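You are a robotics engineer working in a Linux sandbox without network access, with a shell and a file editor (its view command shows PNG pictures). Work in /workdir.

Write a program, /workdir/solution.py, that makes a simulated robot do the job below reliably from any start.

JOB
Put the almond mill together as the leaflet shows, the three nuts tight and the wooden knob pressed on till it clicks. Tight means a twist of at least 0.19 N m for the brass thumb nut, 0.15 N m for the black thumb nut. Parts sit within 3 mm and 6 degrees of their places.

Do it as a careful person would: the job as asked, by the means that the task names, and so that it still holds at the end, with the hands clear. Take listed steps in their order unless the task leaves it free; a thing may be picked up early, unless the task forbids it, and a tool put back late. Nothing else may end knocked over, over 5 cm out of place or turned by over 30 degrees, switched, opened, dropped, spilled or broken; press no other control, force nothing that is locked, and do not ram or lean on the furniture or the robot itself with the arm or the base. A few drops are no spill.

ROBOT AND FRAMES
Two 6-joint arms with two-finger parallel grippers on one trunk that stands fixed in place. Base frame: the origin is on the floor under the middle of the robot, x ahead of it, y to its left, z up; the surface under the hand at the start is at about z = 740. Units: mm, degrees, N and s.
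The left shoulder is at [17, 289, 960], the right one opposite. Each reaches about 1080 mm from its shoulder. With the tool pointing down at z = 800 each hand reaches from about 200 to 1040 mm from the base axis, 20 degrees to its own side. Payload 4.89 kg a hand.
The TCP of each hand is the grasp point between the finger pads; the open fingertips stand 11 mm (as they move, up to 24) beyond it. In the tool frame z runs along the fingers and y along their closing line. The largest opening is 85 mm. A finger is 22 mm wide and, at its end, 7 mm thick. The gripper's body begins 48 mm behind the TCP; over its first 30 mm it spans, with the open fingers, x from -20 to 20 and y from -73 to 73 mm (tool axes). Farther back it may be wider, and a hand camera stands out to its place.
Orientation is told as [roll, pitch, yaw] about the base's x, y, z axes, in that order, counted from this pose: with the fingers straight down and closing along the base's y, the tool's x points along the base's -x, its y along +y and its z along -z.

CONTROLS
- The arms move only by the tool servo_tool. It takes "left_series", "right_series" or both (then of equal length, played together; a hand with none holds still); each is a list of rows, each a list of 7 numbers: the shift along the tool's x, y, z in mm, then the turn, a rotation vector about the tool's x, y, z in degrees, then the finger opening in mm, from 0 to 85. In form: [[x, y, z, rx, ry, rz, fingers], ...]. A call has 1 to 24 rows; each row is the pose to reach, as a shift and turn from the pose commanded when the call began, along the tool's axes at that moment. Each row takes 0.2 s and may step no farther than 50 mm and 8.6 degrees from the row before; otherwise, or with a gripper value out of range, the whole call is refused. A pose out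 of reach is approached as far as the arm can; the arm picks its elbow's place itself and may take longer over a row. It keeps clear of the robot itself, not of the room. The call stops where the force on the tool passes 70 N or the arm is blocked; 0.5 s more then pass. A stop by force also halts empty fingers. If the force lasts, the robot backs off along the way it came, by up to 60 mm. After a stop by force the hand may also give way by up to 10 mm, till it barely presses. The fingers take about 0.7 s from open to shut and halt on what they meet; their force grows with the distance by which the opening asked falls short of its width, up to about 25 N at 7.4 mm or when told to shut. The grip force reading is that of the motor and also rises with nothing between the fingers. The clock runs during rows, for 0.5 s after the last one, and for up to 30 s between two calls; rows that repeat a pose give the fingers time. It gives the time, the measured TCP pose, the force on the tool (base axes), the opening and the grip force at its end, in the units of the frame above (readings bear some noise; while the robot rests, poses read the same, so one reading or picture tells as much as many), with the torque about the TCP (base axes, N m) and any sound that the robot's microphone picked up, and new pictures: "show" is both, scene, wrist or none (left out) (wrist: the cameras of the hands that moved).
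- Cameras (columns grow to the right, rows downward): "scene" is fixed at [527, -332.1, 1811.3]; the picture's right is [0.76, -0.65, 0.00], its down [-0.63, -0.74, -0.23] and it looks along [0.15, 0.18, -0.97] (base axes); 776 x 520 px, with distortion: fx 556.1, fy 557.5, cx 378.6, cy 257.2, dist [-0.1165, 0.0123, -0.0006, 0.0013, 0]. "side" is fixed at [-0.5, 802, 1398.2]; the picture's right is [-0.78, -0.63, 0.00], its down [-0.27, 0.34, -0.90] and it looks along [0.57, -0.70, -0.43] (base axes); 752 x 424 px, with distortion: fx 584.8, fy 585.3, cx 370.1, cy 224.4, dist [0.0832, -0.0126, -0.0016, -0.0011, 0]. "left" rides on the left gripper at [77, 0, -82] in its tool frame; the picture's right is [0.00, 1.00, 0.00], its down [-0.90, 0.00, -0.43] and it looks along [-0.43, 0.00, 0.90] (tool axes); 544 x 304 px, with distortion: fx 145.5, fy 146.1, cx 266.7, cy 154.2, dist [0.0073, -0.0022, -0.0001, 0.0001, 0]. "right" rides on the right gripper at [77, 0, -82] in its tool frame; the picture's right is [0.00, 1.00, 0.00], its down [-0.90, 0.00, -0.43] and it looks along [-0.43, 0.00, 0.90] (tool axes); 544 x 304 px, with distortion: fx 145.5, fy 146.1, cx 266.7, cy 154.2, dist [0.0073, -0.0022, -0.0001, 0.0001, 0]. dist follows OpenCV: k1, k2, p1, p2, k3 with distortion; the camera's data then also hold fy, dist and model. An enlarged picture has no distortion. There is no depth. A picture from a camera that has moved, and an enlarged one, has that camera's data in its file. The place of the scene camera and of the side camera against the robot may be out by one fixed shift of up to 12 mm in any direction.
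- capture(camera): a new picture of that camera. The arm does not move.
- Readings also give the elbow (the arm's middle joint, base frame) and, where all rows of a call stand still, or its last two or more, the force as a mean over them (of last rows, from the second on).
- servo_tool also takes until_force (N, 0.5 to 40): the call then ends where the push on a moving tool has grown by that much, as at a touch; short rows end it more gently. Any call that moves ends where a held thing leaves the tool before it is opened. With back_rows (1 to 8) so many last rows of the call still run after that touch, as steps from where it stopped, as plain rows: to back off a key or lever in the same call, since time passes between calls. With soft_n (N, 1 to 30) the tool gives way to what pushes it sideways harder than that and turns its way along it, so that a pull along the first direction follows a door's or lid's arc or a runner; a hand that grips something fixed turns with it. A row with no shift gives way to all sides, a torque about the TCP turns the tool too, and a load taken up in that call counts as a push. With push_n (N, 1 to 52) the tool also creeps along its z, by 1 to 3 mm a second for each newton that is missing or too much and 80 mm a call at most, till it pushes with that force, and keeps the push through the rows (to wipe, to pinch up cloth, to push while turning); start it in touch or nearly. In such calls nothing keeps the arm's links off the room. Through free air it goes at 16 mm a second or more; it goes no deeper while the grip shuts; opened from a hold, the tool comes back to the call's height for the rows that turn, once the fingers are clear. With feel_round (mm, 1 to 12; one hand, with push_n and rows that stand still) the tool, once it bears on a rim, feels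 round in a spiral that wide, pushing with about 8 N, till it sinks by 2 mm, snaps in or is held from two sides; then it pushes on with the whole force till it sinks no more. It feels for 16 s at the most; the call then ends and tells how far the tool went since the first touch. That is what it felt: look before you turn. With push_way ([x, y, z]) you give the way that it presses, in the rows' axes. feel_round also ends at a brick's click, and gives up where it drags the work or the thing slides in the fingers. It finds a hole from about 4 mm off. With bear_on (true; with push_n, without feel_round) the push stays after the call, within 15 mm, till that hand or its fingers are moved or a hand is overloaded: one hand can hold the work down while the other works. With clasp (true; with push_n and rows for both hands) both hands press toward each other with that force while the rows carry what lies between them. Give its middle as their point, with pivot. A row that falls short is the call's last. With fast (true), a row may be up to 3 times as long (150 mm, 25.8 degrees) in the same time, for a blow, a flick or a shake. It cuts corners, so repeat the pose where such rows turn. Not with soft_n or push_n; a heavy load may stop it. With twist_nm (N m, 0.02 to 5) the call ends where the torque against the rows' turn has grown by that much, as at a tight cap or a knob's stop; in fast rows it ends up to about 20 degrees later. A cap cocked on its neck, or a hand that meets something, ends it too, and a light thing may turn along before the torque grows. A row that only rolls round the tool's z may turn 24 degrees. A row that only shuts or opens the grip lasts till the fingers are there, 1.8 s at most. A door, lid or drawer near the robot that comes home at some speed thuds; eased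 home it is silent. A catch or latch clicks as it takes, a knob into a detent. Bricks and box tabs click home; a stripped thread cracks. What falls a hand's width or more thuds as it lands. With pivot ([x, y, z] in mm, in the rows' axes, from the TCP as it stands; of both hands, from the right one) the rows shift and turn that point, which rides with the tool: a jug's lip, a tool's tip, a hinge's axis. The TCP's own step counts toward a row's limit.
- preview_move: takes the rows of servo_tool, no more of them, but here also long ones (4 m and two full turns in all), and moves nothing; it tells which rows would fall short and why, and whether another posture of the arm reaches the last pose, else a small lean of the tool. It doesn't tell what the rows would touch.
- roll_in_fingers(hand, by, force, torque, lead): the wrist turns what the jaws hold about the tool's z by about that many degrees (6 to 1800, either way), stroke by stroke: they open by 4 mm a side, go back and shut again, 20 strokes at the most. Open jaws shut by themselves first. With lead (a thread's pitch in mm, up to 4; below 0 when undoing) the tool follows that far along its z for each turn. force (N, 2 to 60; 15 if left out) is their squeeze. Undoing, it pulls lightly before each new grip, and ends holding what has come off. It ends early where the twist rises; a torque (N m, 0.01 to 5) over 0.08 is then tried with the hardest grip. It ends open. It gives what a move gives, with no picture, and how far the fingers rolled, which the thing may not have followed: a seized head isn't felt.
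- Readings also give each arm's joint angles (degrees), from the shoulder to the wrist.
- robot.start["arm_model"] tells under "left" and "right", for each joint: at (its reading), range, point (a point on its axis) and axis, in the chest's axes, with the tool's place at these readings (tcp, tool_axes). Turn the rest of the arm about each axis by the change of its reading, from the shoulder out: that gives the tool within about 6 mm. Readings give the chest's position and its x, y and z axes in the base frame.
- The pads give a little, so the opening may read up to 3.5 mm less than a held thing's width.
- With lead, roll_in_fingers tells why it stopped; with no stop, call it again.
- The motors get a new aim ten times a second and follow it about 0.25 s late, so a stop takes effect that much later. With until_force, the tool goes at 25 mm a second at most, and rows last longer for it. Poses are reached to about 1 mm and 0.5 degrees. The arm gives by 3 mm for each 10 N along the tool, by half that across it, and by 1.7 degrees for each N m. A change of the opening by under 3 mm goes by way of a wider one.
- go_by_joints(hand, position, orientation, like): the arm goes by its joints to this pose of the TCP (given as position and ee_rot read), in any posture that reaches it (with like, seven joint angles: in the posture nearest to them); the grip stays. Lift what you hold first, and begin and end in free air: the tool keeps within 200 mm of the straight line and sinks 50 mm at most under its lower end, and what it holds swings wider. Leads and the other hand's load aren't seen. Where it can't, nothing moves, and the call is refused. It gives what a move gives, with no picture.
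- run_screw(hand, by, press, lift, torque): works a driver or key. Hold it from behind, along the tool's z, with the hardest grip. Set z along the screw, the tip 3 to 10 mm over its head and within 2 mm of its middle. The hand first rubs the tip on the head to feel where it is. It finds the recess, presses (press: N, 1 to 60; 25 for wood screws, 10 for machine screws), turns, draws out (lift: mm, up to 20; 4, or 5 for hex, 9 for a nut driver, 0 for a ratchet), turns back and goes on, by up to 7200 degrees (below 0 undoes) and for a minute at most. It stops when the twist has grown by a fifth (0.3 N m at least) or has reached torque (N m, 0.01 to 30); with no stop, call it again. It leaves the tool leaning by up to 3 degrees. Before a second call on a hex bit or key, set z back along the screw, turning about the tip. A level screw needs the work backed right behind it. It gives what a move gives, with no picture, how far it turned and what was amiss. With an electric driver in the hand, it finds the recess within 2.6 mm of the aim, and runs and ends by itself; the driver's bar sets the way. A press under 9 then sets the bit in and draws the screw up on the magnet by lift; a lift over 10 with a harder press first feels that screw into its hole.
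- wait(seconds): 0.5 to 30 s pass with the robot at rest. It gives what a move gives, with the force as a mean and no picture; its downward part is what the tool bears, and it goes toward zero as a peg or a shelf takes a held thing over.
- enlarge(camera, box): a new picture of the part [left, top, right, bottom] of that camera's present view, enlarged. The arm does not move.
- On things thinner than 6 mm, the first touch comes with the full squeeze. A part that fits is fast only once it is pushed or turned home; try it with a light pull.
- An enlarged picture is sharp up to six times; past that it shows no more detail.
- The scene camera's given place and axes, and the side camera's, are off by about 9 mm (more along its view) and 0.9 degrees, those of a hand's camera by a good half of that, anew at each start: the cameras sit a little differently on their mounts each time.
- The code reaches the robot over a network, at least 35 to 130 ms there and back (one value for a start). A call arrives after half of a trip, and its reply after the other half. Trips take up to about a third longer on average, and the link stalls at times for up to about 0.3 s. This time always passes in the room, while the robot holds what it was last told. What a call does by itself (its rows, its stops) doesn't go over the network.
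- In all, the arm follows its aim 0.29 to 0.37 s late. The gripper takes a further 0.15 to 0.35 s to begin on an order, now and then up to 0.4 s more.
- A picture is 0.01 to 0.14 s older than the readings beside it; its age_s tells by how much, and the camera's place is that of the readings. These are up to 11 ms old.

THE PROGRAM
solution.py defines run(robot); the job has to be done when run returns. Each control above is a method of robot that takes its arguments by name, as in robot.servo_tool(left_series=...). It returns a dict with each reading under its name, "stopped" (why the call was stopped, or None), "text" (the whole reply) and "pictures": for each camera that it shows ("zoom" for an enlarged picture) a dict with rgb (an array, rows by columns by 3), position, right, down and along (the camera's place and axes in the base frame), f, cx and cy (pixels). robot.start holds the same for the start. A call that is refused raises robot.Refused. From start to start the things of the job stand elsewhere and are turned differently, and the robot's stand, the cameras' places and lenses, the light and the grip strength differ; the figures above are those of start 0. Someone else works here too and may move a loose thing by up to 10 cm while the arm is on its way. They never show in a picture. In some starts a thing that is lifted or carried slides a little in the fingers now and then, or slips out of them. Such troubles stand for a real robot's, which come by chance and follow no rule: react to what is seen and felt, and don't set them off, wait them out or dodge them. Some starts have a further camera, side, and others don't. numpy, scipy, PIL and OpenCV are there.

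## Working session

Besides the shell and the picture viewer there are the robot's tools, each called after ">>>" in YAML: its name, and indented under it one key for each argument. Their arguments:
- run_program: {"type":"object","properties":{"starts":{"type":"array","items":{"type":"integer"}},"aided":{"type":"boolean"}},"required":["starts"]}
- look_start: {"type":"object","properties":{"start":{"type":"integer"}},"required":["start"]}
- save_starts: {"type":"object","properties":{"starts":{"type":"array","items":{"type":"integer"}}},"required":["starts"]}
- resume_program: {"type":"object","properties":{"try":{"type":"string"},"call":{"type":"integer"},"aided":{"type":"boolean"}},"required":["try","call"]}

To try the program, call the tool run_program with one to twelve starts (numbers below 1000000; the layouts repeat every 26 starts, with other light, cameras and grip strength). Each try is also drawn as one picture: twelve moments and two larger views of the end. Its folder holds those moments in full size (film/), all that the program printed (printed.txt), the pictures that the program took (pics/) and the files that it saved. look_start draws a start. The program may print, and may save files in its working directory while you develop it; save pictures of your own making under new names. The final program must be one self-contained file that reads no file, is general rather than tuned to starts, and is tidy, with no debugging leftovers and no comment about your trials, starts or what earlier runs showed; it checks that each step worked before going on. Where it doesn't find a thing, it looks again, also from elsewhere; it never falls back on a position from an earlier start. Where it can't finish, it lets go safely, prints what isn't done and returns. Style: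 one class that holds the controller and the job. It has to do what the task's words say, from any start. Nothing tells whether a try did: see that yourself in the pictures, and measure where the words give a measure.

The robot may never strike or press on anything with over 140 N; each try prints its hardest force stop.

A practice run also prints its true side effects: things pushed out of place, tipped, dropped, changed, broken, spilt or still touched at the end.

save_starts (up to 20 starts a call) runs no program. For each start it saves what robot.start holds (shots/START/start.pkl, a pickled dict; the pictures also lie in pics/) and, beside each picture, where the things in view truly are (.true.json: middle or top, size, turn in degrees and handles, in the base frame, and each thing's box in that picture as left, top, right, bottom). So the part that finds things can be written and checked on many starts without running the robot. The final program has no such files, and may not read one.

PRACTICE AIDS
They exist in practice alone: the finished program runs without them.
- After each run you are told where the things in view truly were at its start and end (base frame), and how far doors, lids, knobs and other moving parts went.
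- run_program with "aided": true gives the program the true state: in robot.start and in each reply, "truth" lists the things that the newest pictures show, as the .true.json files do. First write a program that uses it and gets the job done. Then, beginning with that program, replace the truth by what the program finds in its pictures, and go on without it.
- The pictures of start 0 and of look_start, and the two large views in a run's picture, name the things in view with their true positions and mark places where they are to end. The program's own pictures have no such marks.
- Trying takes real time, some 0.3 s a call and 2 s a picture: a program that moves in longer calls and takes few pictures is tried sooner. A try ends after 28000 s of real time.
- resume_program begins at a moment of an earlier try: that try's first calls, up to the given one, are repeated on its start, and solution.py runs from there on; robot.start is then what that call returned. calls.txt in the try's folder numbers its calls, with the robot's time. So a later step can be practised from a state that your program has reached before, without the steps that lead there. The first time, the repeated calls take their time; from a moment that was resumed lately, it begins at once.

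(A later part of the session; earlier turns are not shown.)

```bash
cd /workdir/dev; cat src/a_geo.py src/b_parts.py
```

```text
"""Puts the almond mill together in the leaflet's order. Units: mm, degrees, N."""

from functools import lru_cache, partial
from itertools import product
from types import SimpleNamespace as Rec

import cv2
import numpy as np
from scipy.optimize import least_squares
from scipy.spatial.distance import cdist
from scipy.spatial.transform import Rotation

# ---------------------------------------------------------------- poses


def pose(xyz=(0, 0, 0), yaw=0.0, pitch=0.0, roll=0.0):
    """A 4 x 4 pose: turned about x, then y, then z, then shifted."""
    m = shift(*xyz)
    m[:3, :3] = Rotation.from_euler("xyz", [roll, pitch, yaw], degrees=True).as_matrix()
    return m


def shift(x=0.0, y=0.0, z=0.0):
    m = np.eye(4)
    m[:3, 3] = x, y, z
    return m


def twist(v):
    """The pose of a shift and a rotation vector."""
    m = shift(*v[:3])
    m[:3, :3] = cv2.Rodrigues(np.radians(np.array(v[3:6], float)))[0]
    return m


def untwist(m):
    return np.r_[m[:3, 3], Rotation.from_matrix(m[:3, :3]).as_rotvec(degrees=True)]


def spin(angle):
    return twist([0, 0, 0, 0, 0, angle])


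def nudged(m, v):
    """m turned about its own origin and shifted, both along the outer frame's axes."""
    return shift(*m[:3, 3]) @ twist(v) @ shift(*-m[:3, 3]) @ m


def raised(m, height):
    return shift(z=height) @ m


def inv(m):
    out = np.eye(4)
    out[:3, :3] = m[:3, :3].T
    out[:3, 3] = -m[:3, :3].T @ m[:3, 3]
    return out


def apply(m, points):
    """The points carried by one pose, or by each of a stack of poses."""
    if m.ndim == 3:
        return points @ m[:, :3, :3].transpose(0, 2, 1) + m[:, None, :3, 3]
    return np.asarray(points, float) @ m[:3, :3].T + m[:3, 3]


def length(v):
    return np.linalg.norm(v, axis=-1)


def unit(v):
    return v / np.maximum(length(v), 1e-9)[..., None]


def wrap(angle, period=360.0):
    return (angle + period / 2) % period - period / 2


def bearing(v):
    return np.degrees(np.arctan2(v[1], v[0]))


def lattice(*axes):
    return np.stack(np.meshgrid(*axes, indexing="ij"), -1).reshape(-1, len(axes))


def span(reach, step):
    """Even steps from -reach to reach, zero among them."""
    n = int(np.ceil(reach / step))
    return np.linspace(-reach, reach, 2 * n + 1)


# ---------------------------------------------------------------- shapes


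def lathe(*profile, at=shift()):
    """A solid of revolution about z from (radius, height) pairs."""
    r, z = np.array(profile, float).T
    return Rec(r=r, z=z, lo=np.array([-r.max(), -r.max(), z[0]]), hi=np.array([r.max(), r.max(), z[-1]]), at=at)


def cylinder(radius, z0, z1, x=0.0, y=0.0):
    return lathe((radius, z0), (radius, z1), at=shift(x, y))


def box(x0, x1, y0, y1, z0, z1, at=shift()):
    return Rec(r=None, lo=np.array([x0, y0, z0], float), hi=np.array([x1, y1, z1], float), at=at)


def square(half, z0, z1):
    return box(-half, half, -half, half, z0, z1)


def gap(solid, points):
    """A lower bound of the points' distances from the solid, below zero inside it."""
    x, y, z = np.moveaxis((points - solid.at[:3, 3]) @ solid.at[:3, :3], -1, 0)
    ends = np.maximum(solid.lo[2] - z, z - solid.hi[2])
    if solid.r is not None:
        return np.maximum(ends, np.sqrt(x * x + y * y) - np.interp(z, solid.z, solid.r))
    sides = np.maximum(np.maximum(solid.lo[0] - x, x - solid.hi[0]), np.maximum(solid.lo[1] - y, y - solid.hi[1]))
    return np.maximum(ends, sides)


def inside(form, points, grow=0.0):
    hit = np.all((points > form.lo - grow) & (points < form.hi + grow), axis=-1)
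    near = points[hit]
    filled = np.any([gap(solid, near) < grow for solid in form.solids], axis=0)
    for hole in form.holes:
        filled &= gap(hole, near) > -grow
    hit[hit] = filled
    return hit


def skin(solid, step):
    """Points that cover the solid's surface."""
    counts = np.clip(np.ceil((solid.hi - solid.lo) / step).astype(int) + 1, 2, 16)
    u = lattice(*(np.linspace(-1, 1, n) for n in counts))
    u = u[abs(u).max(1) > 0.999]
    p = (solid.lo + solid.hi + u * (solid.hi - solid.lo)) / 2
    if solid.r is not None:
        p[:, :2] = unit(u[:, :2]) * (abs(u[:, :2]).max(1) * np.interp(p[:, 2], solid.z, solid.r))[:, None]
    return apply(solid.at, p)


def shape(solids, holes=(), grain=6.0):
    """Solids less holes, with points all over the solids and a ball round them."""
    points = np.vstack([skin(solid, grain) for solid in solids])
    lo, hi = points.min(0), points.max(0)
    return Rec(solids=list(solids), holes=list(holes), skin=points, lo=lo - 0.5, hi=hi + 0.5,
               middle=(lo + hi) / 2, radius=length(points - (lo + hi) / 2).max())


def rims(solid, step):
    """Points and tangents along the circles of a lathe or the twelve edges of a box."""
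    runs = []
    if solid.r is None:
        for a in range(3):
            n = int(np.clip((solid.hi[a] - solid.lo[a]) / step, 5, 40))
            axes = [(solid.lo[k], solid.hi[k]) for k in range(3)]
            axes[a] = np.linspace(solid.lo[a], solid.hi[a], n + 2)[1:-1]
            runs.append((lattice(*axes), np.tile(np.eye(3)[a], (4 * n, 1))))
    else:
        for r, z in zip(solid.r, solid.z):
            a = np.linspace(0, 2 * np.pi, int(np.clip(2 * np.pi * r / step, 20, 72)), endpoint=False)
            runs.append((np.c_[r * np.cos(a), r * np.sin(a), z + 0 * a], np.c_[-np.sin(a), np.cos(a), 0 * a]))
    return [(apply(solid.at, p), t @ solid.at[:3, :3].T) for p, t in runs]


def creases(form, step):
    """Points, tangents and outward directions along the sharp edges of the shape's surface."""
    p, t = (np.vstack(v) for v in zip(*(run for s in form.solids + form.holes for run in rims(s, step))))
    u = unit(np.cross(t, np.where(abs(t[:, 2:]) > 0.9, [1, 0, 0], [0, 0, 1])))
    a = (np.arange(24)[:, None, None] + 0.5) * np.pi / 12
    ways = np.cos(a) * u + np.sin(a) * np.cross(t, u)
    free = ~inside(form, p + 0.3 * ways)
    share = free.mean(0)
    keep = (share > 0.1) & (share < 0.9) & (abs(share - 0.5) > 0.06)
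    return p[keep], t[keep], unit((ways * free[..., None]).sum(0))[keep]


def flanks(form, eye, step):
    """Points, tangents and outward directions along the lathes' sides as seen from eye."""
    for solid in (s for s in form.solids if s.r is not None):
        e, axes = apply(inv(solid.at), eye), solid.at[:3, :3]
        for r0, r1, z0, z1 in zip(solid.r, solid.r[1:], solid.z, solid.z[1:]):
            slope = (r1 - r0) / (z1 - z0)
            cosine = (r0 + slope * (e[2] - z0)) / max(length(e[:2]), 1e-6)
            if abs(cosine) > 0.95 or z1 - z0 < 2:
                continue
            n = int(np.clip((z1 - z0) / step, 2, 30))
            k = (np.arange(n)[:, None] + 0.5) / n
            for a in np.arctan2(e[1], e[0]) + np.array([-1, 1]) * np.arccos(cosine):
                d = np.array([np.cos(a), np.sin(a), 0])
                along = (r1 - r0) * d + [0, 0, z1 - z0]
                yield (apply(solid.at, r0 * d + [0, 0, z0] + k * along), np.tile(axes @ unit(along), (n, 1)),
                       np.tile(axes @ unit(d - [0, 0, slope]), (n, 1)))


# ---------------------------------------------------------------- the mill's parts

POST = 62.0
CRANK_PIN = 76.3
CRANK_BEARING = -35.0
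DRAWER_SEAT = pose((0, -45.3, 6), 90)
DRAWER_KNOB = 17.8
KNOB_AXIS = pose((0, 0, 20.8), pitch=-90)
BODY_AND_LANE = box(-85, 85, -170, 60, 0, 60)
KNOB_ON_CRANK = shift(CRANK_PIN, 0, 7.4)
BLOCK_HOLES = (-50, 0, 50)


def part(name, solids, holes, tints, width, band, floor, rests=(0, 90, 180), turns=None, grip_x=None, step=1.5):
    """A kind of part, standing on its origin.

    The pads take it where it is `width` wide, between the heights in `band`, and keep above `floor`:
    across its y at grip_x, else across its axis. It can lie tipped about its y by the angles in `rests`.
    `turns` is the turn that leaves it unchanged, None if any does.
    """
    form = shape(solids, holes, grain=4 * step)
    tipped = [pose(pitch=angle) for angle in rests]
    return Rec(name=name, form=form, step=step, creases=creases(form, step), tints=np.array(tints), width=width,
               band=band, floor=floor, rests=[raised(at, -apply(at, form.skin)[:, 2].min()) for at in tipped],
               turns=turns, grip_x=grip_x)


# Colours, as tints against the bench's wood.
GREEN, RED, BROWN, CREAM = (-0.56, 0.12, 0.0), (0.85, 0.22, -0.9), (0.18, -0.08, -0.87), (-0.07, 0.03, -0.15)
WHITE, STEEL, BLACK, IRON = (-0.15, 0.21, 0.42), (-0.15, 0.18, -0.1), (-0.16, 0.23, -0.8), (-0.04, 0.08, -0.85)
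BRASS, BRONZE, BOXWOOD = (0.06, -0.67, -0.25), (0.28, -0.4, -0.2), (0.07, -0.05, -0.55)
RED_GLINT = (0.55, 0.22, -0.5)
BRASS_GLINTS, BRONZE_GLINTS = [(-0.05, -0.45, 0.3), (-0.14, -0.15, 0.45)], [(0.1, -0.25, 0.3), (-0.1, 0.0, 0.4)]

BODY = part(
    "mill body",
    [box(-85, 85, -60, 60, 0, 6), box(-73.2, -28.8, -45.3, 48.2, 6, 44.5), box(28.8, 73.2, -45.3, 48.2, 6, 44.5),
     box(-28.8, 28.8, 42, 48.2, 6, 44.5), box(-75, 75, -45.1, 51.1, 44.5, 55.5), cylinder(32, 55.5, 61),
     *(cylinder(6.4, 55.5, 144, x) for x in (-POST, POST)),
     *(lathe((2.9, 144), (2.9, 162), (2, 163), at=shift(x)) for x in (-POST, POST))],
    [lathe((26.6, 55.5), (26.6, 59.5), (27.2, 61), (27.2, 80)), cylinder(8.05, 44, 55.5),
     *(cylinder(4.25, 44, 55.5, y=y) for y in (-17.5, 17.5))],
    [GREEN], width=64, band=(57, 61), floor=56.7, rests=[0], turns=360, step=3)
DRAWER = part(
    "flour drawer",
    [box(0, 83.3, -27.8, 27.8, 0, 33.3), box(-4.9, 0, -29.5, 29.5, 0, 40),
     lathe((4, 4.9), (4, 16), at=KNOB_AXIS), lathe((8.9, 16), (8.9, 23), (6.5, 26), at=KNOB_AXIS)],
    [box(3, 81, -25.4, 25.4, 3, 33.3)],
    [BOXWOOD, BROWN], width=55.6, band=(10, 32), floor=9, rests=(0, 90, 175.4), turns=360, grip_x=14.5, step=2.5)
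BUSH = part("bronze bush", [cylinder(7.4, 0, 8), cylinder(11.8, 8, 17)], [lathe((6, 0), (5.3, 1), (5.3, 17))],
            [BRONZE, *BRONZE_GLINTS], width=23.6, band=(9, 17), floor=10.5, rests=(0, 61.2, 90, 180))
SPINDLE = part(
    "mill spindle",
    [lathe((4, 0), (5, 1.5), (5, 15)), cylinder(9, 15, 19.2), square(5.04, 19.2, 37.3), cylinder(4.95, 37.3, 123.2),
     square(3.45, 123.2, 130.3), cylinder(2.7, 130.3, 143)], [],
    [STEEL, WHITE, IRON], width=9.9, band=(92, 122), floor=85, rests=[92.9], turns=90)
CONE = part("grinding cone", [lathe((15.8, 0), (15.8, 10.5), (11.1, 22))], [square(5.4, 0, 22)],
            [IRON, STEEL], width=32, band=(0, 10), floor=1.5, rests=(0, 112.2, 90, 180), turns=90)
RING = part("grinding ring", [cylinder(26.05, 0, 30)], [lathe((19.1, 0), (21.5, 30))],
            [IRON, STEEL], width=52.1, band=(14, 30), floor=12, step=2)
HOPPER = part("mill hopper", [lathe((29.8, 0), (29.8, 28), (38.3, 53))],
              [cylinder(26.7, 0, 8), lathe((22.1, 8), (35.7, 53))],
              [CREAM], width=76.6, band=(50, 53), floor=38, rests=(0, 81, 180), step=2.5)
BRIDGE = part("mill bridge", [box(-76, 76, -13, 13, 0, 8)],
              [cylinder(8.25, 0, 8), *(cylinder(3.7, 0, 8, x) for x in (-POST, POST))],
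              [GREEN], width=26, band=(0, 8), floor=1.5, rests=[0], turns=180, grip_x=0, step=2.5)
BRASS_NUT = part("brass thumb nut", [cylinder(7.5, 0, 3.8), cylinder(12.9, 3.8, 14)], [cylinder(2.95, 0, 14)],
                 [BRASS, *BRASS_GLINTS], width=25.8, band=(4, 14), floor=4)
COLLAR = part("red collar", [cylinder(14.05, 0, 12)], [cylinder(5.3, 0, 12)],
              [RED, RED_GLINT], width=28.4, band=(0, 12), floor=2, rests=(0, 90))
CRANK = part("mill crank", [box(-11.9, 88.2, -11, 11, 0, 7.4), cylinder(4, 7.4, 24, CRANK_PIN)], [square(3.95, 0, 7.4)],
             [STEEL, WHITE], width=22, band=(0, 7.4), floor=1.5, rests=(0, 190.7), turns=360, grip_x=8, step=2)
BLACK_NUT = part("black thumb nut", [cylinder(7.9, 0, 4.8), cylinder(12.4, 4.8, 16), lathe((9, 16), (5.8, 19))],
                 [cylinder(2.9, 0, 13)], [BLACK], width=25.6, band=(5, 16), floor=4.5, rests=(0, 90, 46.8, 180))
KNOB = part("wooden knob", [lathe((11.45, 0), (11.45, 17), (14.5, 24), (14.5, 32.8), (8.5, 39))],
            [cylinder(4.2, 0, 17)], [BROWN], width=29, band=(24, 33), floor=15, rests=(0, 82.8, 134, 180))
BLOCK = part("parts block", [box(-85, 85, -30, 30, 0, 20)], [cylinder(6, 5, 20, x) for x in BLOCK_HOLES],
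             [WHITE], width=60, band=(0, 20), floor=2, rests=[0], turns=180, grip_x=0, step=3)
LEAFLET = part("leaflet", [box(0, 1, -213, 213, 0, 305, pose(pitch=30))], [],
               [WHITE], width=0, band=None, floor=0, rests=[0], turns=360, step=6)
KIT = [BODY, BLOCK, DRAWER, BUSH, BUSH, SPINDLE, CONE, RING, HOPPER, BRIDGE, BRASS_NUT, BRASS_NUT, COLLAR, CRANK,
       BLACK_NUT, KNOB]

# ---------------------------------------------------------------- the robot

SIDES = {"left": 1, "right": -1}
DOWN = np.diag([-1.0, 1.0, -1.0, 1.0])
CAMERA_MOUNT = shift(77, 0, -82) @ pose(pitch=-25.44) @ spin(90)
UPPER_ARM, FOREARM, WRIST_SIDE, WRIST_AHEAD, WRIST_TO_TCP = 425.0, 392.0, 134.0, 100.0, 242.0
FULL_OPENING = 85.0


def pointing(xyz, yaw, tilt=0.0):
    """A tool pose whose fingers lean from straight down toward the heading yaw."""
    return pose(xyz, yaw, -tilt) @ DOWN


def finger_tip(opening):
    """How far the fingertips stand beyond the TCP."""
    return np.sqrt(57.5 ** 2 - (opening / 2 - 5.1) ** 2) - 32.7


@lru_cache(maxsize=None)
def gripper(opening):
    """The hand's shape in the tool frame."""
    def link(y0, z0, y1, z1, half_width, side):
        at = side @ pose((0, y0, z0), roll=bearing((y1 - y0, z1 - z0)))
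        return box(-half_width, half_width, 0, np.hypot(y1 - y0, z1 - z0), -7, 7, at)

    tip, y = finger_tip(opening), opening / 2
    solids = [box(-20, 20, -42, 42, -100, -48), cylinder(38, -200, -98), box(-57, -33, -15, 15, -125, -85),
              box(64, 101, -15, 15, -119, -85), box(38, 70, -10, 10, -125, -105)]
    for side in (spin(0), spin(180)):
        solids += [box(-11, 11, y, y + 7.5, tip - 37.5, tip, side), box(-8, 8, y + 7.5, y + 13, tip - 38, tip - 6, side),
                   box(-15, 15, y + 3, y + 31, tip - 57, tip - 38, side),
                   link(13, -58, y + 9, tip - 45, 19, side), link(59, -90, y + 24, tip - 50, 12, side)]
    return shape(solids, grain=8.0)


def arm_posture(side, base, tools):
    """For a stack of tool poses: balls that cover the arm, room left in its joints, and its last joint's turn."""
    z = tools[:, :3, 2]
    wrist = tools[:, :3, 3] - WRIST_TO_TCP * z
    w = wrist - base
    radius = length(w[:, :2])
    heading = np.arctan2(w[:, 1], w[:, 0]) + side * np.arcsin(np.minimum(WRIST_SIDE / radius, 1))
    ahead = np.c_[np.cos(heading), np.sin(heading), 0 * heading]
    left = np.c_[-np.sin(heading), np.cos(heading), 0 * heading]
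    u = unit(np.cross(z, left))
    bend = wrist - WRIST_AHEAD * u
    out, up = ((bend - base) * ahead).sum(1), (bend - base)[:, 2]
    stretch = np.hypot(out, up)
    lift = np.arctan2(up, out) + np.arccos(np.clip(
        (UPPER_ARM ** 2 + stretch ** 2 - FOREARM ** 2) / (2 * UPPER_ARM * stretch), -1, 1))
    elbow = base + UPPER_ARM * (np.cos(lift)[:, None] * ahead + np.sin(lift)[:, None] * [0, 0, 1])
    inward = -side * WRIST_SIDE * left
    links = [(base + inward, elbow + inward, 6, 58), (elbow + inward, elbow, 3, 62), (elbow, bend - inward, 8, 47),
             (bend - inward, bend, 4, 52), (bend, wrist, 3, 48), (wrist - 15 * z, wrist + 30 * z, 2, 45)]
    balls = np.stack([a + k * (b - a) for a, b, n, _ in links for k in np.linspace(0, 1, n)], 1)
    radii = np.concatenate([np.full(n, float(r)) for _, _, n, r in links])
    roll = np.degrees(np.arctan2(-(u * tools[:, :3, 1]).sum(1), -(u * tools[:, :3, 0]).sum(1)))
    reach = (UPPER_ARM + FOREARM - 10 - stretch) / 4
    room = np.array([reach, (stretch - 190) / 4, (radius - 190) / 4,
                     (170 - abs(roll)) / 3, 60 * (0.96 - abs((z * left).sum(1)))]).min(1)
    return Rec(balls=balls, radii=radii, room=room, reach=reach, heading=np.degrees(heading), roll=roll)
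```

```bash
cd /workdir/dev; cat src/c_vision.py
```

```text
# ---------------------------------------------------------------- pictures

RAY = np.cumsum(np.linspace(0.4, 6, 100))[:, None]


def make_view(picture, camera=None):
    """A picture with its camera's pose, its tones for edge finding and its field of edge directions."""
    if camera is None:
        camera = shift(*picture["position"])
        camera[:3, :3] = Rotation.from_matrix(np.c_[picture["right"], picture["down"], picture["along"]]).as_matrix()
    rgb = np.asarray(picture["rgb"], np.float32)
    tone = cv2.GaussianBlur(16 * np.sqrt(rgb + 12), (0, 0), 0.8)
    dx, dy = (cv2.Sobel(tone, -1, *order, scale=0.25) for order in ((1, 0), (0, 1)))
    energy = (dx * dx + dy * dy).sum(-1) + 1e-6
    field = np.dstack([(dx * dx - dy * dy).sum(-1), 2 * (dx * dy).sum(-1)])
    field /= (np.sqrt(energy) * (np.sqrt(energy) + 15))[..., None]
    return Rec(rgb=rgb, tone=tone, field=field, camera=camera, f=float(picture["f"]), covers=[],
               centre=np.array([picture["cx"], picture["cy"]], float), size=np.array(rgb.shape[1::-1]))


def project(view, points):
    """Pixels of points that are given in the camera's frame."""
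    return view.f * points[..., :2] / np.maximum(points[..., 2:], 1.0) + view.centre


def sample(image, pixels, border=cv2.BORDER_REPLICATE):
    flat = pixels.reshape(pixels.shape[0], -1, 2).astype(np.float32)
    got = cv2.remap(image, flat, None, cv2.INTER_LINEAR, borderMode=border)
    return got.reshape(pixels.shape[:-1] + image.shape[2:])


def hidden(view, points, covers):
    """Which points lie behind one of the covers, each a (shape, pose, margin)."""
    way = view.camera[:3, 3] - points
    rays = points + np.minimum(RAY, length(way) - 40)[..., None] * unit(way)
    behind = np.zeros(len(points), bool)
    for form, at, margin in covers:
        near = ~behind & (length(np.cross(apply(at, form.middle) - points, unit(way))) < form.radius + margin)
        if near.any():
            behind[near] = inside(form, apply(inv(at), rays[:, near]), margin).any(0)
    return behind


def edges_seen(view, kind, at, covers=()):
    """The samples of a part's edges that should show in the picture when it stands at this pose."""
    eye = apply(inv(at), view.camera[:3, 3])
    p, t, out = (np.vstack(v) for v in zip(kind.creases, *flanks(kind.form, eye, kind.step)))
    keep = ~hidden(view, apply(at, p + 0.2 * out), [(kind.form, at, 0.0), *view.covers, *covers])
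    keep &= length(np.cross(t, unit(eye - p))) > 0.25
    edges = Rec(points=p[keep], tangents=t[keep])
    pixels = edge_pixels(view, edges, at)[0]
    keep = np.all((pixels > 2) & (pixels < view.size - 3), axis=1)
    return Rec(points=edges.points[keep], tangents=edges.tangents[keep])


def edge_pixels(view, edges, at):
    """Pixels and directions of the edge samples, for one pose or a stack of them."""
    seen_at = inv(view.camera) @ at
    pixels = project(view, apply(seen_at, edges.points))
    return pixels, unit(project(view, apply(seen_at, edges.points + 0.1 * edges.tangents)) - pixels)


def scores(view, edges, poses, shifts, step):
    """How well the edges lie on the picture's, for each pose and each of the shifts (step mm apart)."""
    if len(edges.points) < 10:
        return np.zeros((len(poses), len(shifts)))
    middle = apply(poses[0], edges.points.mean(0))
    eye = inv(view.camera)
    blur = 0.5 * step * view.f / max(apply(eye, middle)[2], 30)
    field = cv2.GaussianBlur(view.field, (0, 0), max(blur, 0.5)) * max(1.0, blur / 2) ** 0.5
    few = slice(None, None, len(edges.points) // 300 + 1)
    edges = Rec(points=edges.points[few], tangents=edges.tangents[few])
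    rows = []
    for at in poses:
        tx, ty = edge_pixels(view, edges, at)[1].T
        pixels = project(view, apply(eye @ at, edges.points) + (shifts @ eye[:3, :3].T)[:, None])
        got = sample(field, pixels, cv2.BORDER_CONSTANT)
        rows.append((got[..., 0] @ (ty * ty - tx * tx) - got[..., 1] @ (2 * tx * ty)) / len(tx))
    return np.array(rows)


def search(view, edges, poses, shifts, step):
    """The best of the shifted poses, with its score."""
    score = scores(view, edges, poses, shifts, step)
    row, column = divmod(score.argmax(), len(shifts))
    return shift(*shifts[column]) @ poses[row], score.max()


def nearest_edges(view, pixels, along, reach):
    """For each sample, the offset along its normal of the likeliest edge within reach pixels, and its weight."""
    offsets = span(reach + 2, 0.5)
    line = pixels[:, None] + offsets[:, None] * (along[:, ::-1] * [-1, 1])[:, None]
    tone = sum(sample(view.tone, line + k * along[:, None]) for k in (-1.5, 0, 1.5)) / 3
    c = length(tone[:, 4:] - tone[:, :-4])
    before, here, after, offsets = c[:, :-2], c[:, 1:-1], c[:, 2:], offsets[3:-3]
    peak = (here >= before) & (here > after) & (here > 3.5)
    best = np.arange(len(c)), (peak * here / (here + 25) * np.exp(-1.4 * (offsets / reach) ** 2)).argmax(1)
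    fine = 0.25 * (before - after)[best] / np.minimum((before - 2 * here + after)[best], -1e-6)
    return offsets[best[1]] + np.clip(fine, -0.5, 0.5), (peak * here / (here + 12))[best]


def refine(view, edges, placed, sigma, reaches=(3, 2.5, 2, 2)):
    """Fits x, known to be zero within sigma, so that the edges at the pose placed(x) meet the picture's."""
    sigma = np.maximum(np.array(sigma, float), 1e-3)
    x = np.zeros(len(sigma))
    if len(edges.points) < 10:
        return Rec(x=x, pose=placed(x), support=0.0, count=0)
    for reach in reaches:
        pixels, along = edge_pixels(view, edges, placed(x))
        offset, weight = nearest_edges(view, pixels, along, reach)
        moved = edge_pixels(view, edges, np.array([placed(x + 0.01 * d) for d in np.eye(len(x))]))[0] - pixels
        slopes = (moved * along[:, ::-1] * [-1, 1]).sum(-1).T / 0.01
        step = np.zeros(len(x))
        for _ in range(8):
            w = 0.25 * weight / (1 + ((offset - slopes @ step) / (0.3 * reach)) ** 2) ** 2
            step = np.linalg.solve(slopes.T @ (w[:, None] * slopes) + np.diag(sigma ** -2),
                                   slopes.T @ (w * offset) - x / sigma ** 2)
        x = x + step
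    met = (weight > 0.3) & (abs(offset - slopes @ step) < 1.3)
    return Rec(x=x, pose=placed(x), support=met.mean(), count=len(met))


def match(view, edges, poses, shifts, step, moved, sigma):
    """Refines the few best of the shifted poses, as moved(pose, x) allows, and returns the fit with most support."""
    marks = np.vstack([edges.points[::len(edges.points) // 12 + 1], np.zeros(3)])
    starts = []
    for best in np.argsort(-scores(view, edges, poses, shifts, step), axis=None)[:300]:
        row, column = divmod(best, len(shifts))
        at = shift(*shifts[column]) @ poses[row]
        if len(starts) < 6 and all(length(apply(at - other, marks)).max() > 2 * step for other in starts):
            starts.append(at)
    return max((refine(view, edges, partial(moved, at), sigma) for at in starts), key=lambda fit: fit.support)


def on_plane(at, x):
    return nudged(at, [*x[:3], 0, 0, x[3]])


def in_space(at, x):
    return at @ twist(x)


def level_shifts(reach, step):
    return lattice(span(reach, step), span(reach, step), [0])
```

```bash
cd /workdir/dev; cat src/d_survey.py
```

```text
# ---------------------------------------------------------------- the bench from above

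MAP_GRAIN = 0.8
MAP_LO, MAP_HI = np.array([250.0, -800.0]), np.array([1350.0, 560.0])
STRAIGHT_DOWN = pose(yaw=-90, roll=180)


def make_map(views, level):
    """Joins views from one place into one that looks straight down on the plane z = level."""
    def lens(f, centre):
        return np.array([[f, 0, centre[0]], [0, f, centre[1]], [0, 0, 1]])

    eye = views[0].camera[:3, 3]
    f, centre = (eye[2] - level) / MAP_GRAIN, (MAP_HI - eye[:2])[::-1] / MAP_GRAIN
    size = tuple(int(n) for n in (MAP_HI - MAP_LO)[::-1] / MAP_GRAIN)
    rgb, known = np.zeros((*size[::-1], 3), np.float32), np.zeros(size[::-1], bool)
    columns, rows = np.meshgrid(*map(np.arange, size), sparse=True)
    for view in views:
        warp = lens(view.f, view.centre) @ (inv(view.camera) @ STRAIGHT_DOWN)[:3, :3] @ np.linalg.inv(lens(f, centre))
        tile = cv2.warpPerspective(np.dstack([view.rgb, np.ones_like(view.rgb[..., 0])]), warp, size,
                                   flags=cv2.INTER_LINEAR | cv2.WARP_INVERSE_MAP)
        covered = (tile[..., 3] > 0.999) & (warp[2, 0] * columns + warp[2, 1] * rows + warp[2, 2] > 0)
        rgb[covered], known = tile[covered, :3], known | covered
    chart = make_view(dict(rgb=rgb, f=f, cx=centre[0], cy=centre[1]), shift(*eye) @ STRAIGHT_DOWN)
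    chart.level, chart.known = level, known
    return chart


def on_level(chart, pixels):
    """The points of the bench under these pixels of a map."""
    offsets = (np.asarray(pixels, float) - chart.centre) * MAP_GRAIN
    return apply(chart.camera, np.insert(offsets, 2, chart.f * MAP_GRAIN, axis=-1))


def outline(view, points):
    """The corners of the convex outline of these points in the view."""
    return cv2.convexHull(project(view, apply(inv(view.camera), points)).astype(np.float32))[:, 0]


def fill(image, corners, value, rim=0):
    corners = np.rint(np.clip(corners, -9000, 9000)).astype(np.int32)
    cv2.fillConvexPoly(image, corners, value)
    if rim:
        cv2.polylines(image, [corners], True, value, int(2 * rim))
    return image


def crop(view, lo, hi):
    lo = np.clip(lo, 0, view.size - 2).astype(int)
    hi = np.clip(hi, lo + 2, view.size).astype(int)
    cut = {name: image[lo[1]:hi[1], lo[0]:hi[0]] for name, image in vars(view).items()
           if isinstance(image, np.ndarray) and image.shape[:2] == view.rgb.shape[:2]}
    return Rec(**{**vars(view), **cut, "centre": view.centre - lo, "size": hi - lo})


def mark_wood(chart):
    """Gives the map each pixel's tint against the wood near it, the bench's outline, and `marks`:
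    1 where something lies on the bench, -1 on bare wood, 0 elsewhere."""
    def spread(image):
        small = cv2.GaussianBlur(cv2.resize(image, None, fx=0.1, fy=0.1, interpolation=cv2.INTER_AREA), (0, 0), 4)
        return cv2.resize(small, tuple(int(n) for n in chart.size))

    red, green, blue = np.moveaxis(np.log(cv2.GaussianBlur(chart.rgb, (0, 0), 1.2) + 6), -1, 0)
    tint = np.dstack([red - green, blue - green, green])
    wood = (abs(tint - [0.2, -0.3, 5]) < [0.17, 0.17, 0.7]).all(-1)
    usual = np.median(tint[wood][::50], axis=0) if wood.any() else np.zeros(3, np.float32)
    weight = (abs(tint - usual) < [0.06, 0.07, 0.4]).all(-1).astype(np.float32)
    chart.tint = tint - (spread(tint * weight[..., None]) + 0.02 * usual) / (spread(weight)[..., None] + 0.02)
    wood = (length(chart.tint[..., :2]) < 0.065) & (abs(chart.tint[..., 2] + 0.1) < 0.4)
    wood = cv2.morphologyEx(wood.astype(np.uint8), cv2.MORPH_OPEN, np.ones((5, 5)))
    borders = cv2.findContours(wood, cv2.RETR_EXTERNAL, cv2.CHAIN_APPROX_SIMPLE)[0]
    largest = max(borders, key=cv2.contourArea, default=np.zeros((3, 1, 2), np.int32))
    chart.bench = cv2.convexHull(largest)[:, 0]
    on_bench = fill(np.zeros_like(wood), chart.bench, 1) & chart.known
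    chart.marks = cv2.erode(on_bench, np.ones((13, 13))) * (1 - 2 * wood.astype(np.float32))


def wall_pose(chart, heading):
    """The pose, with x pointing into it, of the wall that bounds the bench on the side toward heading."""
    def side(angle):
        along = apply(spin(-angle), corners)
        far = along[:, 0].max()
        return np.ptp(along[along[:, 0] > far - 4, 1]) - abs(angle - heading), angle, far

    corners = on_level(chart, chart.bench)
    _, angle, far = max(side(angle) for angle in heading + span(5, 0.25))
    return spin(angle) @ shift(far, 0, chart.level)


def blobs(chart):
    """The outlines of what lies on the bench and is not yet accounted for, the largest first."""
    marked = cv2.morphologyEx((chart.marks > 0).astype(np.uint8), cv2.MORPH_OPEN, np.ones((5, 5)))
    borders = cv2.findContours(marked, cv2.RETR_EXTERNAL, cv2.CHAIN_APPROX_SIMPLE)[0]
    return sorted((b[:, 0] for b in borders if cv2.contourArea(b) * MAP_GRAIN ** 2 > 140),
                  key=cv2.contourArea, reverse=True)


def best_cover(chart, kind, at):
    """Shifts the part to where its outline holds most marks and has most wood round it. Returns worth and pose."""
    corners = outline(chart, apply(at, kind.form.skin)) / 3
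    corner = np.floor(corners.min(0)) - 4
    blank = np.zeros((np.ceil(corners.max(0) - corner).astype(int) + 4)[::-1], np.float32)
    inner = fill(blank.copy(), corners - corner, 1)
    ring = fill(blank, corners - corner, 1, 3) - inner
    pad = np.array(inner.shape) // 2
    marks = np.pad(cv2.blur(chart.marks, (3, 3))[::3, ::3], np.c_[pad + 1, pad + 1])
    _, worth, _, where = cv2.minMaxLoc(cv2.matchTemplate(marks, inner / inner.sum() - ring / ring.sum() / 2, cv2.TM_CCORR))
    right, down = 3 * MAP_GRAIN * (where - corner - pad[::-1] - 1) * (1 - kind.form.middle[2] / (chart.f * MAP_GRAIN))
    return worth, shift(-down, -right) @ at


def turned(kind, at, angle):
    """The pose turned on the bench about the part's middle."""
    middle = apply(at, kind.form.middle)
    return shift(*middle) @ spin(angle) @ shift(*-middle) @ at


def lying(kind, rest, spot, yaw):
    """The pose of a part that rests in this way with its middle over the spot."""
    return pose(spot, yaw) @ shift(*-apply(rest, kind.form.middle)[:2]) @ rest


def stands(at):
    return abs(at[2, 2]) > 0.97


def looks_round(kind, at):
    return kind.turns is None and stands(at)


def end_for_end(kind, at):
    """The pose in which the part covers the same ground the other way round."""
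    if kind.grip_x is None and kind is not BODY and stands(at):
        return at @ pose(2 * kind.form.middle, pitch=180)
    return turned(kind, at, 180)


def lay_on(chart, kind, at, turn, covers=()):
    """The pose near this one at which the part's edges meet the map's best, and their score."""
    corners = outline(chart, apply(at, kind.form.skin))
    view = crop(chart, corners.min(0) - 25, corners.max(0) + 25)
    turn_step = np.degrees(1.0 / kind.form.radius)
    for reach, turn, step in ((9, turn, 1.5), (1.5, min(turn, 2 * turn_step), 0.5)):
        poses = [turned(kind, at, angle) for angle in span(turn, turn_step * step)]
        edges = edges_seen(view, kind, at, [(form, at @ seat, 1.0) for form, seat in covers])
        at, score = search(view, edges, poses, level_shifts(reach, step), step)
    return at, score


def colour_miss(kind, tint):
    return length((kind.tints - tint[..., None, :]) / [0.16, 0.2, 0.7]).min(-1)


def recognise(chart, blob, kind, covers):
    """The likeliest pose of a part of this kind among the marks of the blob, with its worth."""
    view = crop(chart, blob.min(0) - 20, blob.max(0) + 20)
    view.marks = np.where(cv2.drawContours(np.zeros(view.marks.shape), [blob - np.rint(chart.centre - view.centre).astype(int)],
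                                           0, 1, -1), 1, np.minimum(view.marks, 0)).astype(np.float32)
    best = Rec(worth=0.0)
    like = ((colour_miss(kind, view.tint[::3, ::3]) < 1) & (view.marks[::3, ::3] > 0)).sum() * (3 * MAP_GRAIN) ** 2
    if like < 0.12 * np.prod(np.sort(kind.form.hi - kind.form.lo)[:2]):
        return best
    for rest in kind.rests:
        if best.worth > SURE_WORTH and rest[2, 2] > -0.99:
            continue
        middle = shift(*on_level(chart, blob.mean(0)) - apply(rest, kind.form.middle) * [1, 1, 0]) @ rest
        whole = 15 if looks_round(kind, rest) else (kind.turns if stands(rest) else 360)
        guesses = [best_cover(view, kind, turned(kind, middle, angle)) for angle in np.arange(0, whole, 15 if whole <= 90 else 10)]
        guesses.sort(key=lambda guess: -guess[0])
        for cover, at in guesses[:6 if whole == 90 else 3]:
            if cover < max(0.7, guesses[0][0] - 0.2):
                break
            at, score = lay_on(chart, kind, at, 0 if whole == 15 else 7, covers)
            within = fill(np.zeros(view.marks.shape), outline(view, apply(at, kind.form.skin)), 1) > 0
            miss = colour_miss(kind, np.median(view.tint[within], axis=0)) if within.any() else 9
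            worth = score + 0.3 * (cover - 1.2) - 0.12 * miss ** 2 - 0.04 * (rest is not kind.rests[0])
            if worth > best.worth:
                best = Rec(kind=kind, pose=at, worth=worth, score=score, cover=cover, miss=miss)
    return best


def strike_out(chart, form, at, rim=4.0):
    """Takes the marks of a known shape off the map."""
    area = np.zeros(chart.marks.shape, np.uint8)
    for solid in form.solids:
        points = apply(at, skin(solid, 8))
        points = points[points[:, 2] < chart.camera[2, 3] - 20]
        if len(points):
            fill(area, outline(chart, points), 1, rim / MAP_GRAIN)
    chart.marks[(area > 0) & (chart.marks > 0)] = 0


def strangers(chart):
    """A box and its pose for each thing on the map that is not accounted for. A large one may be a leaflet."""
    for blob in blobs(chart):
        area = cv2.drawContours(np.zeros(chart.marks.shape, np.uint8), [blob], 0, 1, -1) > 0
        if length(np.median(chart.tint[area], axis=0)[:2]) > 0.13:
            middle, sides, angle = cv2.minAreaRect(on_level(chart, blob)[:, :2].astype(np.float32))
            x, y = np.array(sides) / 2
            height = 270 if min(sides) > 100 else 45 if min(sides) < 45 else 60
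            yield box(-x, x, -y, y, 0, height), pose((*middle, chart.level), angle)


def find_leaflet(chart):
    at = pose((900, -130, chart.level))
    corners = outline(chart, lattice((600, 1300), (-550, 300), [chart.level]))
    view = crop(chart, corners.min(0), corners.max(0))
    for _ in range(3):
        at = best_cover(view, LEAFLET, at)[1]
    return lay_on(chart, LEAFLET, at, 6)[0]


SURE_WORTH, LEAST_WORTH = 0.42, 0.2


def find_parts(chart, wanted, built):
    """Finds parts of the wanted kinds on the map, the surest first. `built` lists what the body carries."""
    found, wanted, tried = [], list(wanted), {}
    while wanted:
        sightings = []
        for blob, kind in product(blobs(chart), {id(kind): kind for kind in wanted}.values()):
            key = blob.tobytes(), kind.name
            if key not in tried:
                tried[key] = recognise(chart, blob, kind, built if kind is BODY else ())
            sightings.append(tried[key])
        sightings = [s for s in sightings if s.worth > LEAST_WORTH]
        if not sightings:
            break
        new = [max(sightings, key=lambda s: s.worth + s.kind.form.radius / 400)]
        if new[0].kind is BLOCK and any(kind is SPINDLE for kind in wanted):
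            holes = [new[0].pose @ shift(x, 0, 5) for x in BLOCK_HOLES]
            at, score = max((lay_on(chart, SPINDLE, at, 0, [(BLOCK.form, inv(at) @ new[0].pose)]) for at in holes),
                            key=lambda fit: fit[1])
            if score > 0.16:
                new.append(Rec(kind=SPINDLE, pose=at, worth=score))
        for sighting in new:
            for form, seat in [(sighting.kind.form, shift()), *(built if sighting.kind is BODY else ())]:
                strike_out(chart, form, sighting.pose @ seat)
            wanted.pop([kind is sighting.kind for kind in wanted].index(True))
        found += new
    return found
```

```bash
cd /workdir/dev; sed -n 1,270p src/e_ctrl.py
```

```text
# ---------------------------------------------------------------- the job

ROW_SHIFT, ROW_TURN, ROW_ROLL, ROWS_A_CALL = 45.0, 8.0, 23.5, 20
TABLE_HEIGHT = 740.0
MOST_TILT = 61.0
UP = np.array([0.0, 0.0, 1.0])
PITCH, STROKE = 1.0, 320.0
BRASS_TORQUE, BLACK_TORQUE = 0.19, 0.15
TILE = 0.357
LOOKOUTS = [(600, -220), (600, 130), (880, -420), (850, 220)]
ATTEMPTS = 5


class Trouble(Exception):
    """A step did not go as it should."""


def make_thing(kind, at, margin=3.0):
    """Something in the room. `seat` is its pose on the mill body and `stage` the step that put it there,
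    `held` its pose in a hand, and `sighted` its pose by the scene camera while no hand's camera has seen it.
    It is `cramped` if only a makeshift grip can get it away from where it lies."""
    return Rec(kind=kind, pose=at, margin=margin, seat=None, stage=None, held=None, gripped=None, sighted=None,
               cramped=False)


def among(thing, things):
    return any(thing is t for t in things)


def fixture(solids, at, margin):
    return make_thing(Rec(name="fixture", form=shape(solids, grain=500)), at, margin)


def slimness(solid):
    """The further margin without which a thin pin could pass unseen between the points that cover a hand."""
    return max(0.0, 5.7 - max(solid.hi[:2] - solid.lo[:2]) / 2)


def skew_of(kind, grip):
    """By how much the pads turn a long part as they shut on it in this grip."""
    return 0.0 if kind.grip_x is None else wrap(bearing(grip[:3, 1]) - 90, 180)


def release_opening(width):
    return min(FULL_OPENING, width + 6.5)


def crowding(gaps):
    """What it costs to come this near to things; infinite where they would be touched."""
    return np.inf if gaps.min() < 0 else np.sum(np.clip(1 - gaps / 12, 0, 1) ** 2)


def cheapest(choices, cost, complaint):
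    least, choice = min(((cost(c), c) for c in choices), key=lambda pair: pair[0], default=(np.inf, None))
    if least == np.inf:
        raise Trouble(complaint)
    return choice


class MillJob:
    """Controls both arms and does the leaflet's steps."""

    def __init__(self, robot):
        self.robot = robot
        self.readings = dict(robot.start)
        self.lens = {name: Rec(f=p["f"], centre=np.array([p["cx"], p["cy"]]), size=np.array(p["rgb"].shape[1::-1]))
                     for name, p in robot.start["pictures"].items()}
        self.base = {hand: np.add(robot.start["chest position"], robot.start["arm_model"][hand]["point"][0])
                     for hand in SIDES}
        self.opening = dict.fromkeys(SIDES, FULL_OPENING)
        self.mount = dict.fromkeys(SIDES, CAMERA_MOUNT)
        self.load = dict.fromkeys(SIDES)
        self.free_force = dict.fromkeys(SIDES)
        self.exits = {hand: [] for hand in SIDES}
        self.calibrated = []
        self.heard = ""
        self.table = fixture([box(-500, 2500, -2000, 2000, -500, 0)], shift(z=TABLE_HEIGHT), 0.3)
        self.front_edge = None
        self.room, self.strangers, self.things = [], [], []
        self.scene_errors, self.misses = [], []
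        self.body = None
        self.stage = 0
        self.placing, self.track = [], []

    # ------------------------------------------------------------ readings and plain moves

    def call(self, control, **arguments):
        reply = getattr(self.robot, control)(**arguments)
        self.readings.update(reply)
        self.heard += reply["text"].partition("heard")[2].partition("\n")[0]
        for hand, thing in self.load.items():
            if thing:
                thing.pose = self.tool(hand) @ thing.held
        return reply

    def tool(self, hand):
        roll, pitch, yaw = self.readings[hand + "_ee_rot"]
        return pose(self.readings[hand + "_position"], yaw, pitch, roll) @ DOWN

    def width(self, hand):
        return self.readings[hand + "_width"]

    def force(self, hand):
        return np.array(self.readings[hand + "_contact_force"], float)

    def table_height(self):
        return self.table.pose[2, 3]

    def posture(self, hand, tools):
        return arm_posture(SIDES[hand], self.base[hand], np.array(tools))

    def play(self, hand, poses, **options):
        """Moves the tool through the poses, a row each, and returns the last reply."""
        for first in range(0, len(poses), ROWS_A_CALL):
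            part_way = poses[first:first + ROWS_A_CALL]
            rows = [[*untwist(inv(self.tool(hand)) @ p).tolist(), self.opening[hand]] for p in part_way]
            reply = self.call("servo_tool", **{hand + "_series": rows}, **options)
            self.check_load(hand)
            if reply["stopped"] or options:
                break
            if length(untwist(inv(self.tool(hand)) @ part_way[-1])) > 12:
                raise Trouble(f"the {hand} arm fell short")
        if reply["stopped"] and not options:
            raise Trouble(f"the {hand} arm was stopped: {reply['stopped']}")
        return reply

    def check_load(self, hand):
        thing = self.load[hand]
        if thing and self.width(hand) < 0.45 * thing.gripped:
            self.load[hand] = thing.held = None
            self.things = [t for t in self.things if t is not thing or t.seat is not None]
            self.exits[hand] = self.exits[hand] or [self.tool(hand)[:3, 3] + 40 * UP]
            raise Trouble(f"the {thing.kind.name} left the fingers")

    def between(self, hand, corners, step=ROW_SHIFT):
        """Poses along straight lines through the corners, spinning the way that the last joint allows."""
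        arm = self.posture(hand, corners)
        states = []
        for corner, about in zip(corners, arm.heading + arm.roll):
            z = corner[:3, 2]
            lean = unit(np.cross([0, 0, -1], z)) * np.degrees(np.arccos(np.clip(-z[2], -1, 1)))
            turn = bearing((inv(twist([0, 0, 0, *lean])) @ corner @ DOWN)[:3, 0])
            states.append(np.r_[corner[:3, 3], lean, about + wrap(turn - about)])
        poses = []
        for a, b in zip(states, states[1:]):
            d = b - a
            n = int(max(length(d[:3]) / step, (length(d[3:6]) + abs(d[6])) / ROW_TURN)) + 1
            poses += [twist(s) @ spin(s[6]) @ DOWN for s in a + np.arange(1, n + 1)[:, None] / n * d]
        return poses

    def line(self, hand, goal, step=ROW_SHIFT, **options):
        return self.play(hand, self.between(hand, [self.tool(hand), goal], step), **options)

    def touch(self, hand, goal, force=5.0, step=10.0):
        """Goes straight toward the goal and tells whether something was met on the way."""
        return bool(self.line(hand, goal, step, until_force=force)["stopped"])

    def roll(self, hand, angle, feed=0.0, step=ROW_ROLL, **options):
        """Turns the tool about its own axis, moving it along that by feed mm."""
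        n = int(abs(angle) / step) + 1
        rows = [[0, 0, float(feed * k / n), 0, 0, float(angle * k / n), self.opening[hand]] for k in range(1, n + 1)]
        return self.call("servo_tool", **{hand + "_series": rows}, **options)

    def set_fingers(self, hand, opening):
        self.opening[hand] = float(opening)
        self.call("servo_tool", **{hand + "_series": [[0, 0, 0, 0, 0, 0, float(opening)]]})

    # ------------------------------------------------------------ keeping clear

    def gaps(self, hand, tools, opening, load=None, ignore=(), beside=None, care=1.0):
        """The room left to each solid nearby and to the joints' ends, over all these tool poses.

        `beside` is the other hand's pose. Left out, that hand counts as parked unless it holds something.
        """
        tools = np.array(tools)
        arm = self.posture(hand, tools)
        if arm.room.min() < 0:
            return arm.room
        own = gripper(round(opening)).skin
        if load:
            own = np.vstack([own, apply(load.held, load.kind.form.skin)])
        points = np.vstack([apply(tools, own).reshape(-1, 3), arm.balls.reshape(-1, 3)])
        radii = np.r_[np.zeros(len(tools) * len(own)), np.tile(arm.radii, len(tools))]
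        other = self.other(hand)
        if beside is None:
            beside = self.tool(other) if self.load[other] else self.rest(other)
        other_arm = self.posture(other, [beside])
        found = [*arm.room, np.min(cdist(points[-radii.nonzero()[0].size:], other_arm.balls[0])
                                   - radii[radii > 0, None] - other_arm.radii) - 10]
        other_hand = make_thing(Rec(form=gripper(round(self.width(other)))), beside, 1.0)
        lo, hi = (points - radii[:, None]).min(0), (points + radii[:, None]).max(0)
        for thing in [self.table, other_hand, *self.room, *self.strangers, *self.things]:
            form = thing.kind.form
            middle = apply(thing.pose, form.middle)
            reach = form.radius + thing.margin + 20
            if thing is load or among(thing, ignore) or length(np.clip(middle, lo, hi) - middle) > reach:
                continue
            near = cdist(middle[None], points)[0] - radii < reach
            if near.any():
                local = apply(inv(thing.pose), points[near])
                hollow = np.max([-gap(hole, local) for hole in form.holes[:1]], axis=0, initial=-np.inf)
                found += [np.min(np.maximum(gap(solid, local), hollow) - radii[near]) - care * thing.margin - slimness(solid)
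                          for solid in form.solids]
        return np.array(found)

    @staticmethod
    def other(hand):
        return "left" if hand == "right" else "right"

    def travel(self, hand, goal, opening=None):
        """Goes to the goal by the lowest and shortest of some ways that keeps clear of everything."""
        start, load = self.tool(hand), self.load[hand]
        openings = {self.width(hand), self.width(hand) if opening is None else opening}

        def room(poses):
            return min(self.gaps(hand, poses, w, load, beside=self.tool(self.other(hand))).min() for w in openings)

        def on_the_way(share, height, pull):
            corner = (start if share < 0.5 else goal).copy()
            corner[:3, 3] += (share - round(share)) * (goal - start)[:3, 3]
            corner[2, 3] = height
            corner[:2, 3] += np.multiply(pull, [np.clip((corner[0, 3] - 400) / 300, pull[0] > 0, 1), SIDES[hand]])
            return corner

        top = max(start[2, 3], goal[2, 3])
        ways = [[start, goal]]
        detours = product([(50, 90), (-100, 130), (0, 200)], (0, 90, 200), [0])
        for pull, rise, inset in [*sorted(product([(0, 0), (-160, 0)], (0, 40, 90, 160, 240), (0.25, 0)),
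                                          key=lambda way: way[1]), *detours]:
            ways.append([start, on_the_way(inset, top + rise, pull), on_the_way(1 - inset, top + rise, pull), goal])
        at_ends = min(room([start]), room([goal]))
        best = None, min(0.0, at_ends - 0.5)
        for way in ways:
            left = room(self.between(hand, way, 18.0))
            if left > best[1]:
                best = way, left
            if left > min(14.0, at_ends - 1):
                break
        if best[0] is None:
            raise Trouble(f"no clear way for the {hand} arm")
        if opening is not None:
            self.opening[hand] = float(opening)
        self.exits[hand] = []
        self.play(hand, self.between(hand, best[0]))
        self.exits[hand] = [self.tool(hand)[:3, 3]]

    @staticmethod
    def rest(hand):
        return pointing((270, 290 * SIDES[hand], 1060), 0)

    def park(self, hand):
        """Moves an empty hand out of the way."""
        if not self.load[hand] and length((self.tool(hand) - self.rest(hand))[:3, 3]) > 20:
            self.travel(hand, self.rest(hand))

    # ------------------------------------------------------------ close looks

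    def look(self, hand, points, margin):
        """An enlarged view from the hand's camera of these points and margin mm round them."""
        lens, camera = self.lens[hand], self.tool(hand) @ self.mount[hand]
        seen = apply(inv(camera), points)
        pixels = project(lens, seen)
        lo, hi = pixels.min(0), pixels.max(0)
        share = np.clip(np.max((hi - lo + 2 * margin * lens.f / max(seen[:, 2].mean(), 30)) / lens.size), 1 / 6, 1)
        half = share * lens.size / 2
        middle = np.clip((lo + hi) / 2, half, lens.size - half)
        reply = self.call("enlarge", camera=hand, box=[*(middle - half).tolist(), *(middle + half).tolist()])
        view = make_view(reply["pictures"]["zoom"], camera)
        view.covers = [(gripper(round(self.width(h))), self.tool(h), 1.5) for h in SIDES]
        return view
```

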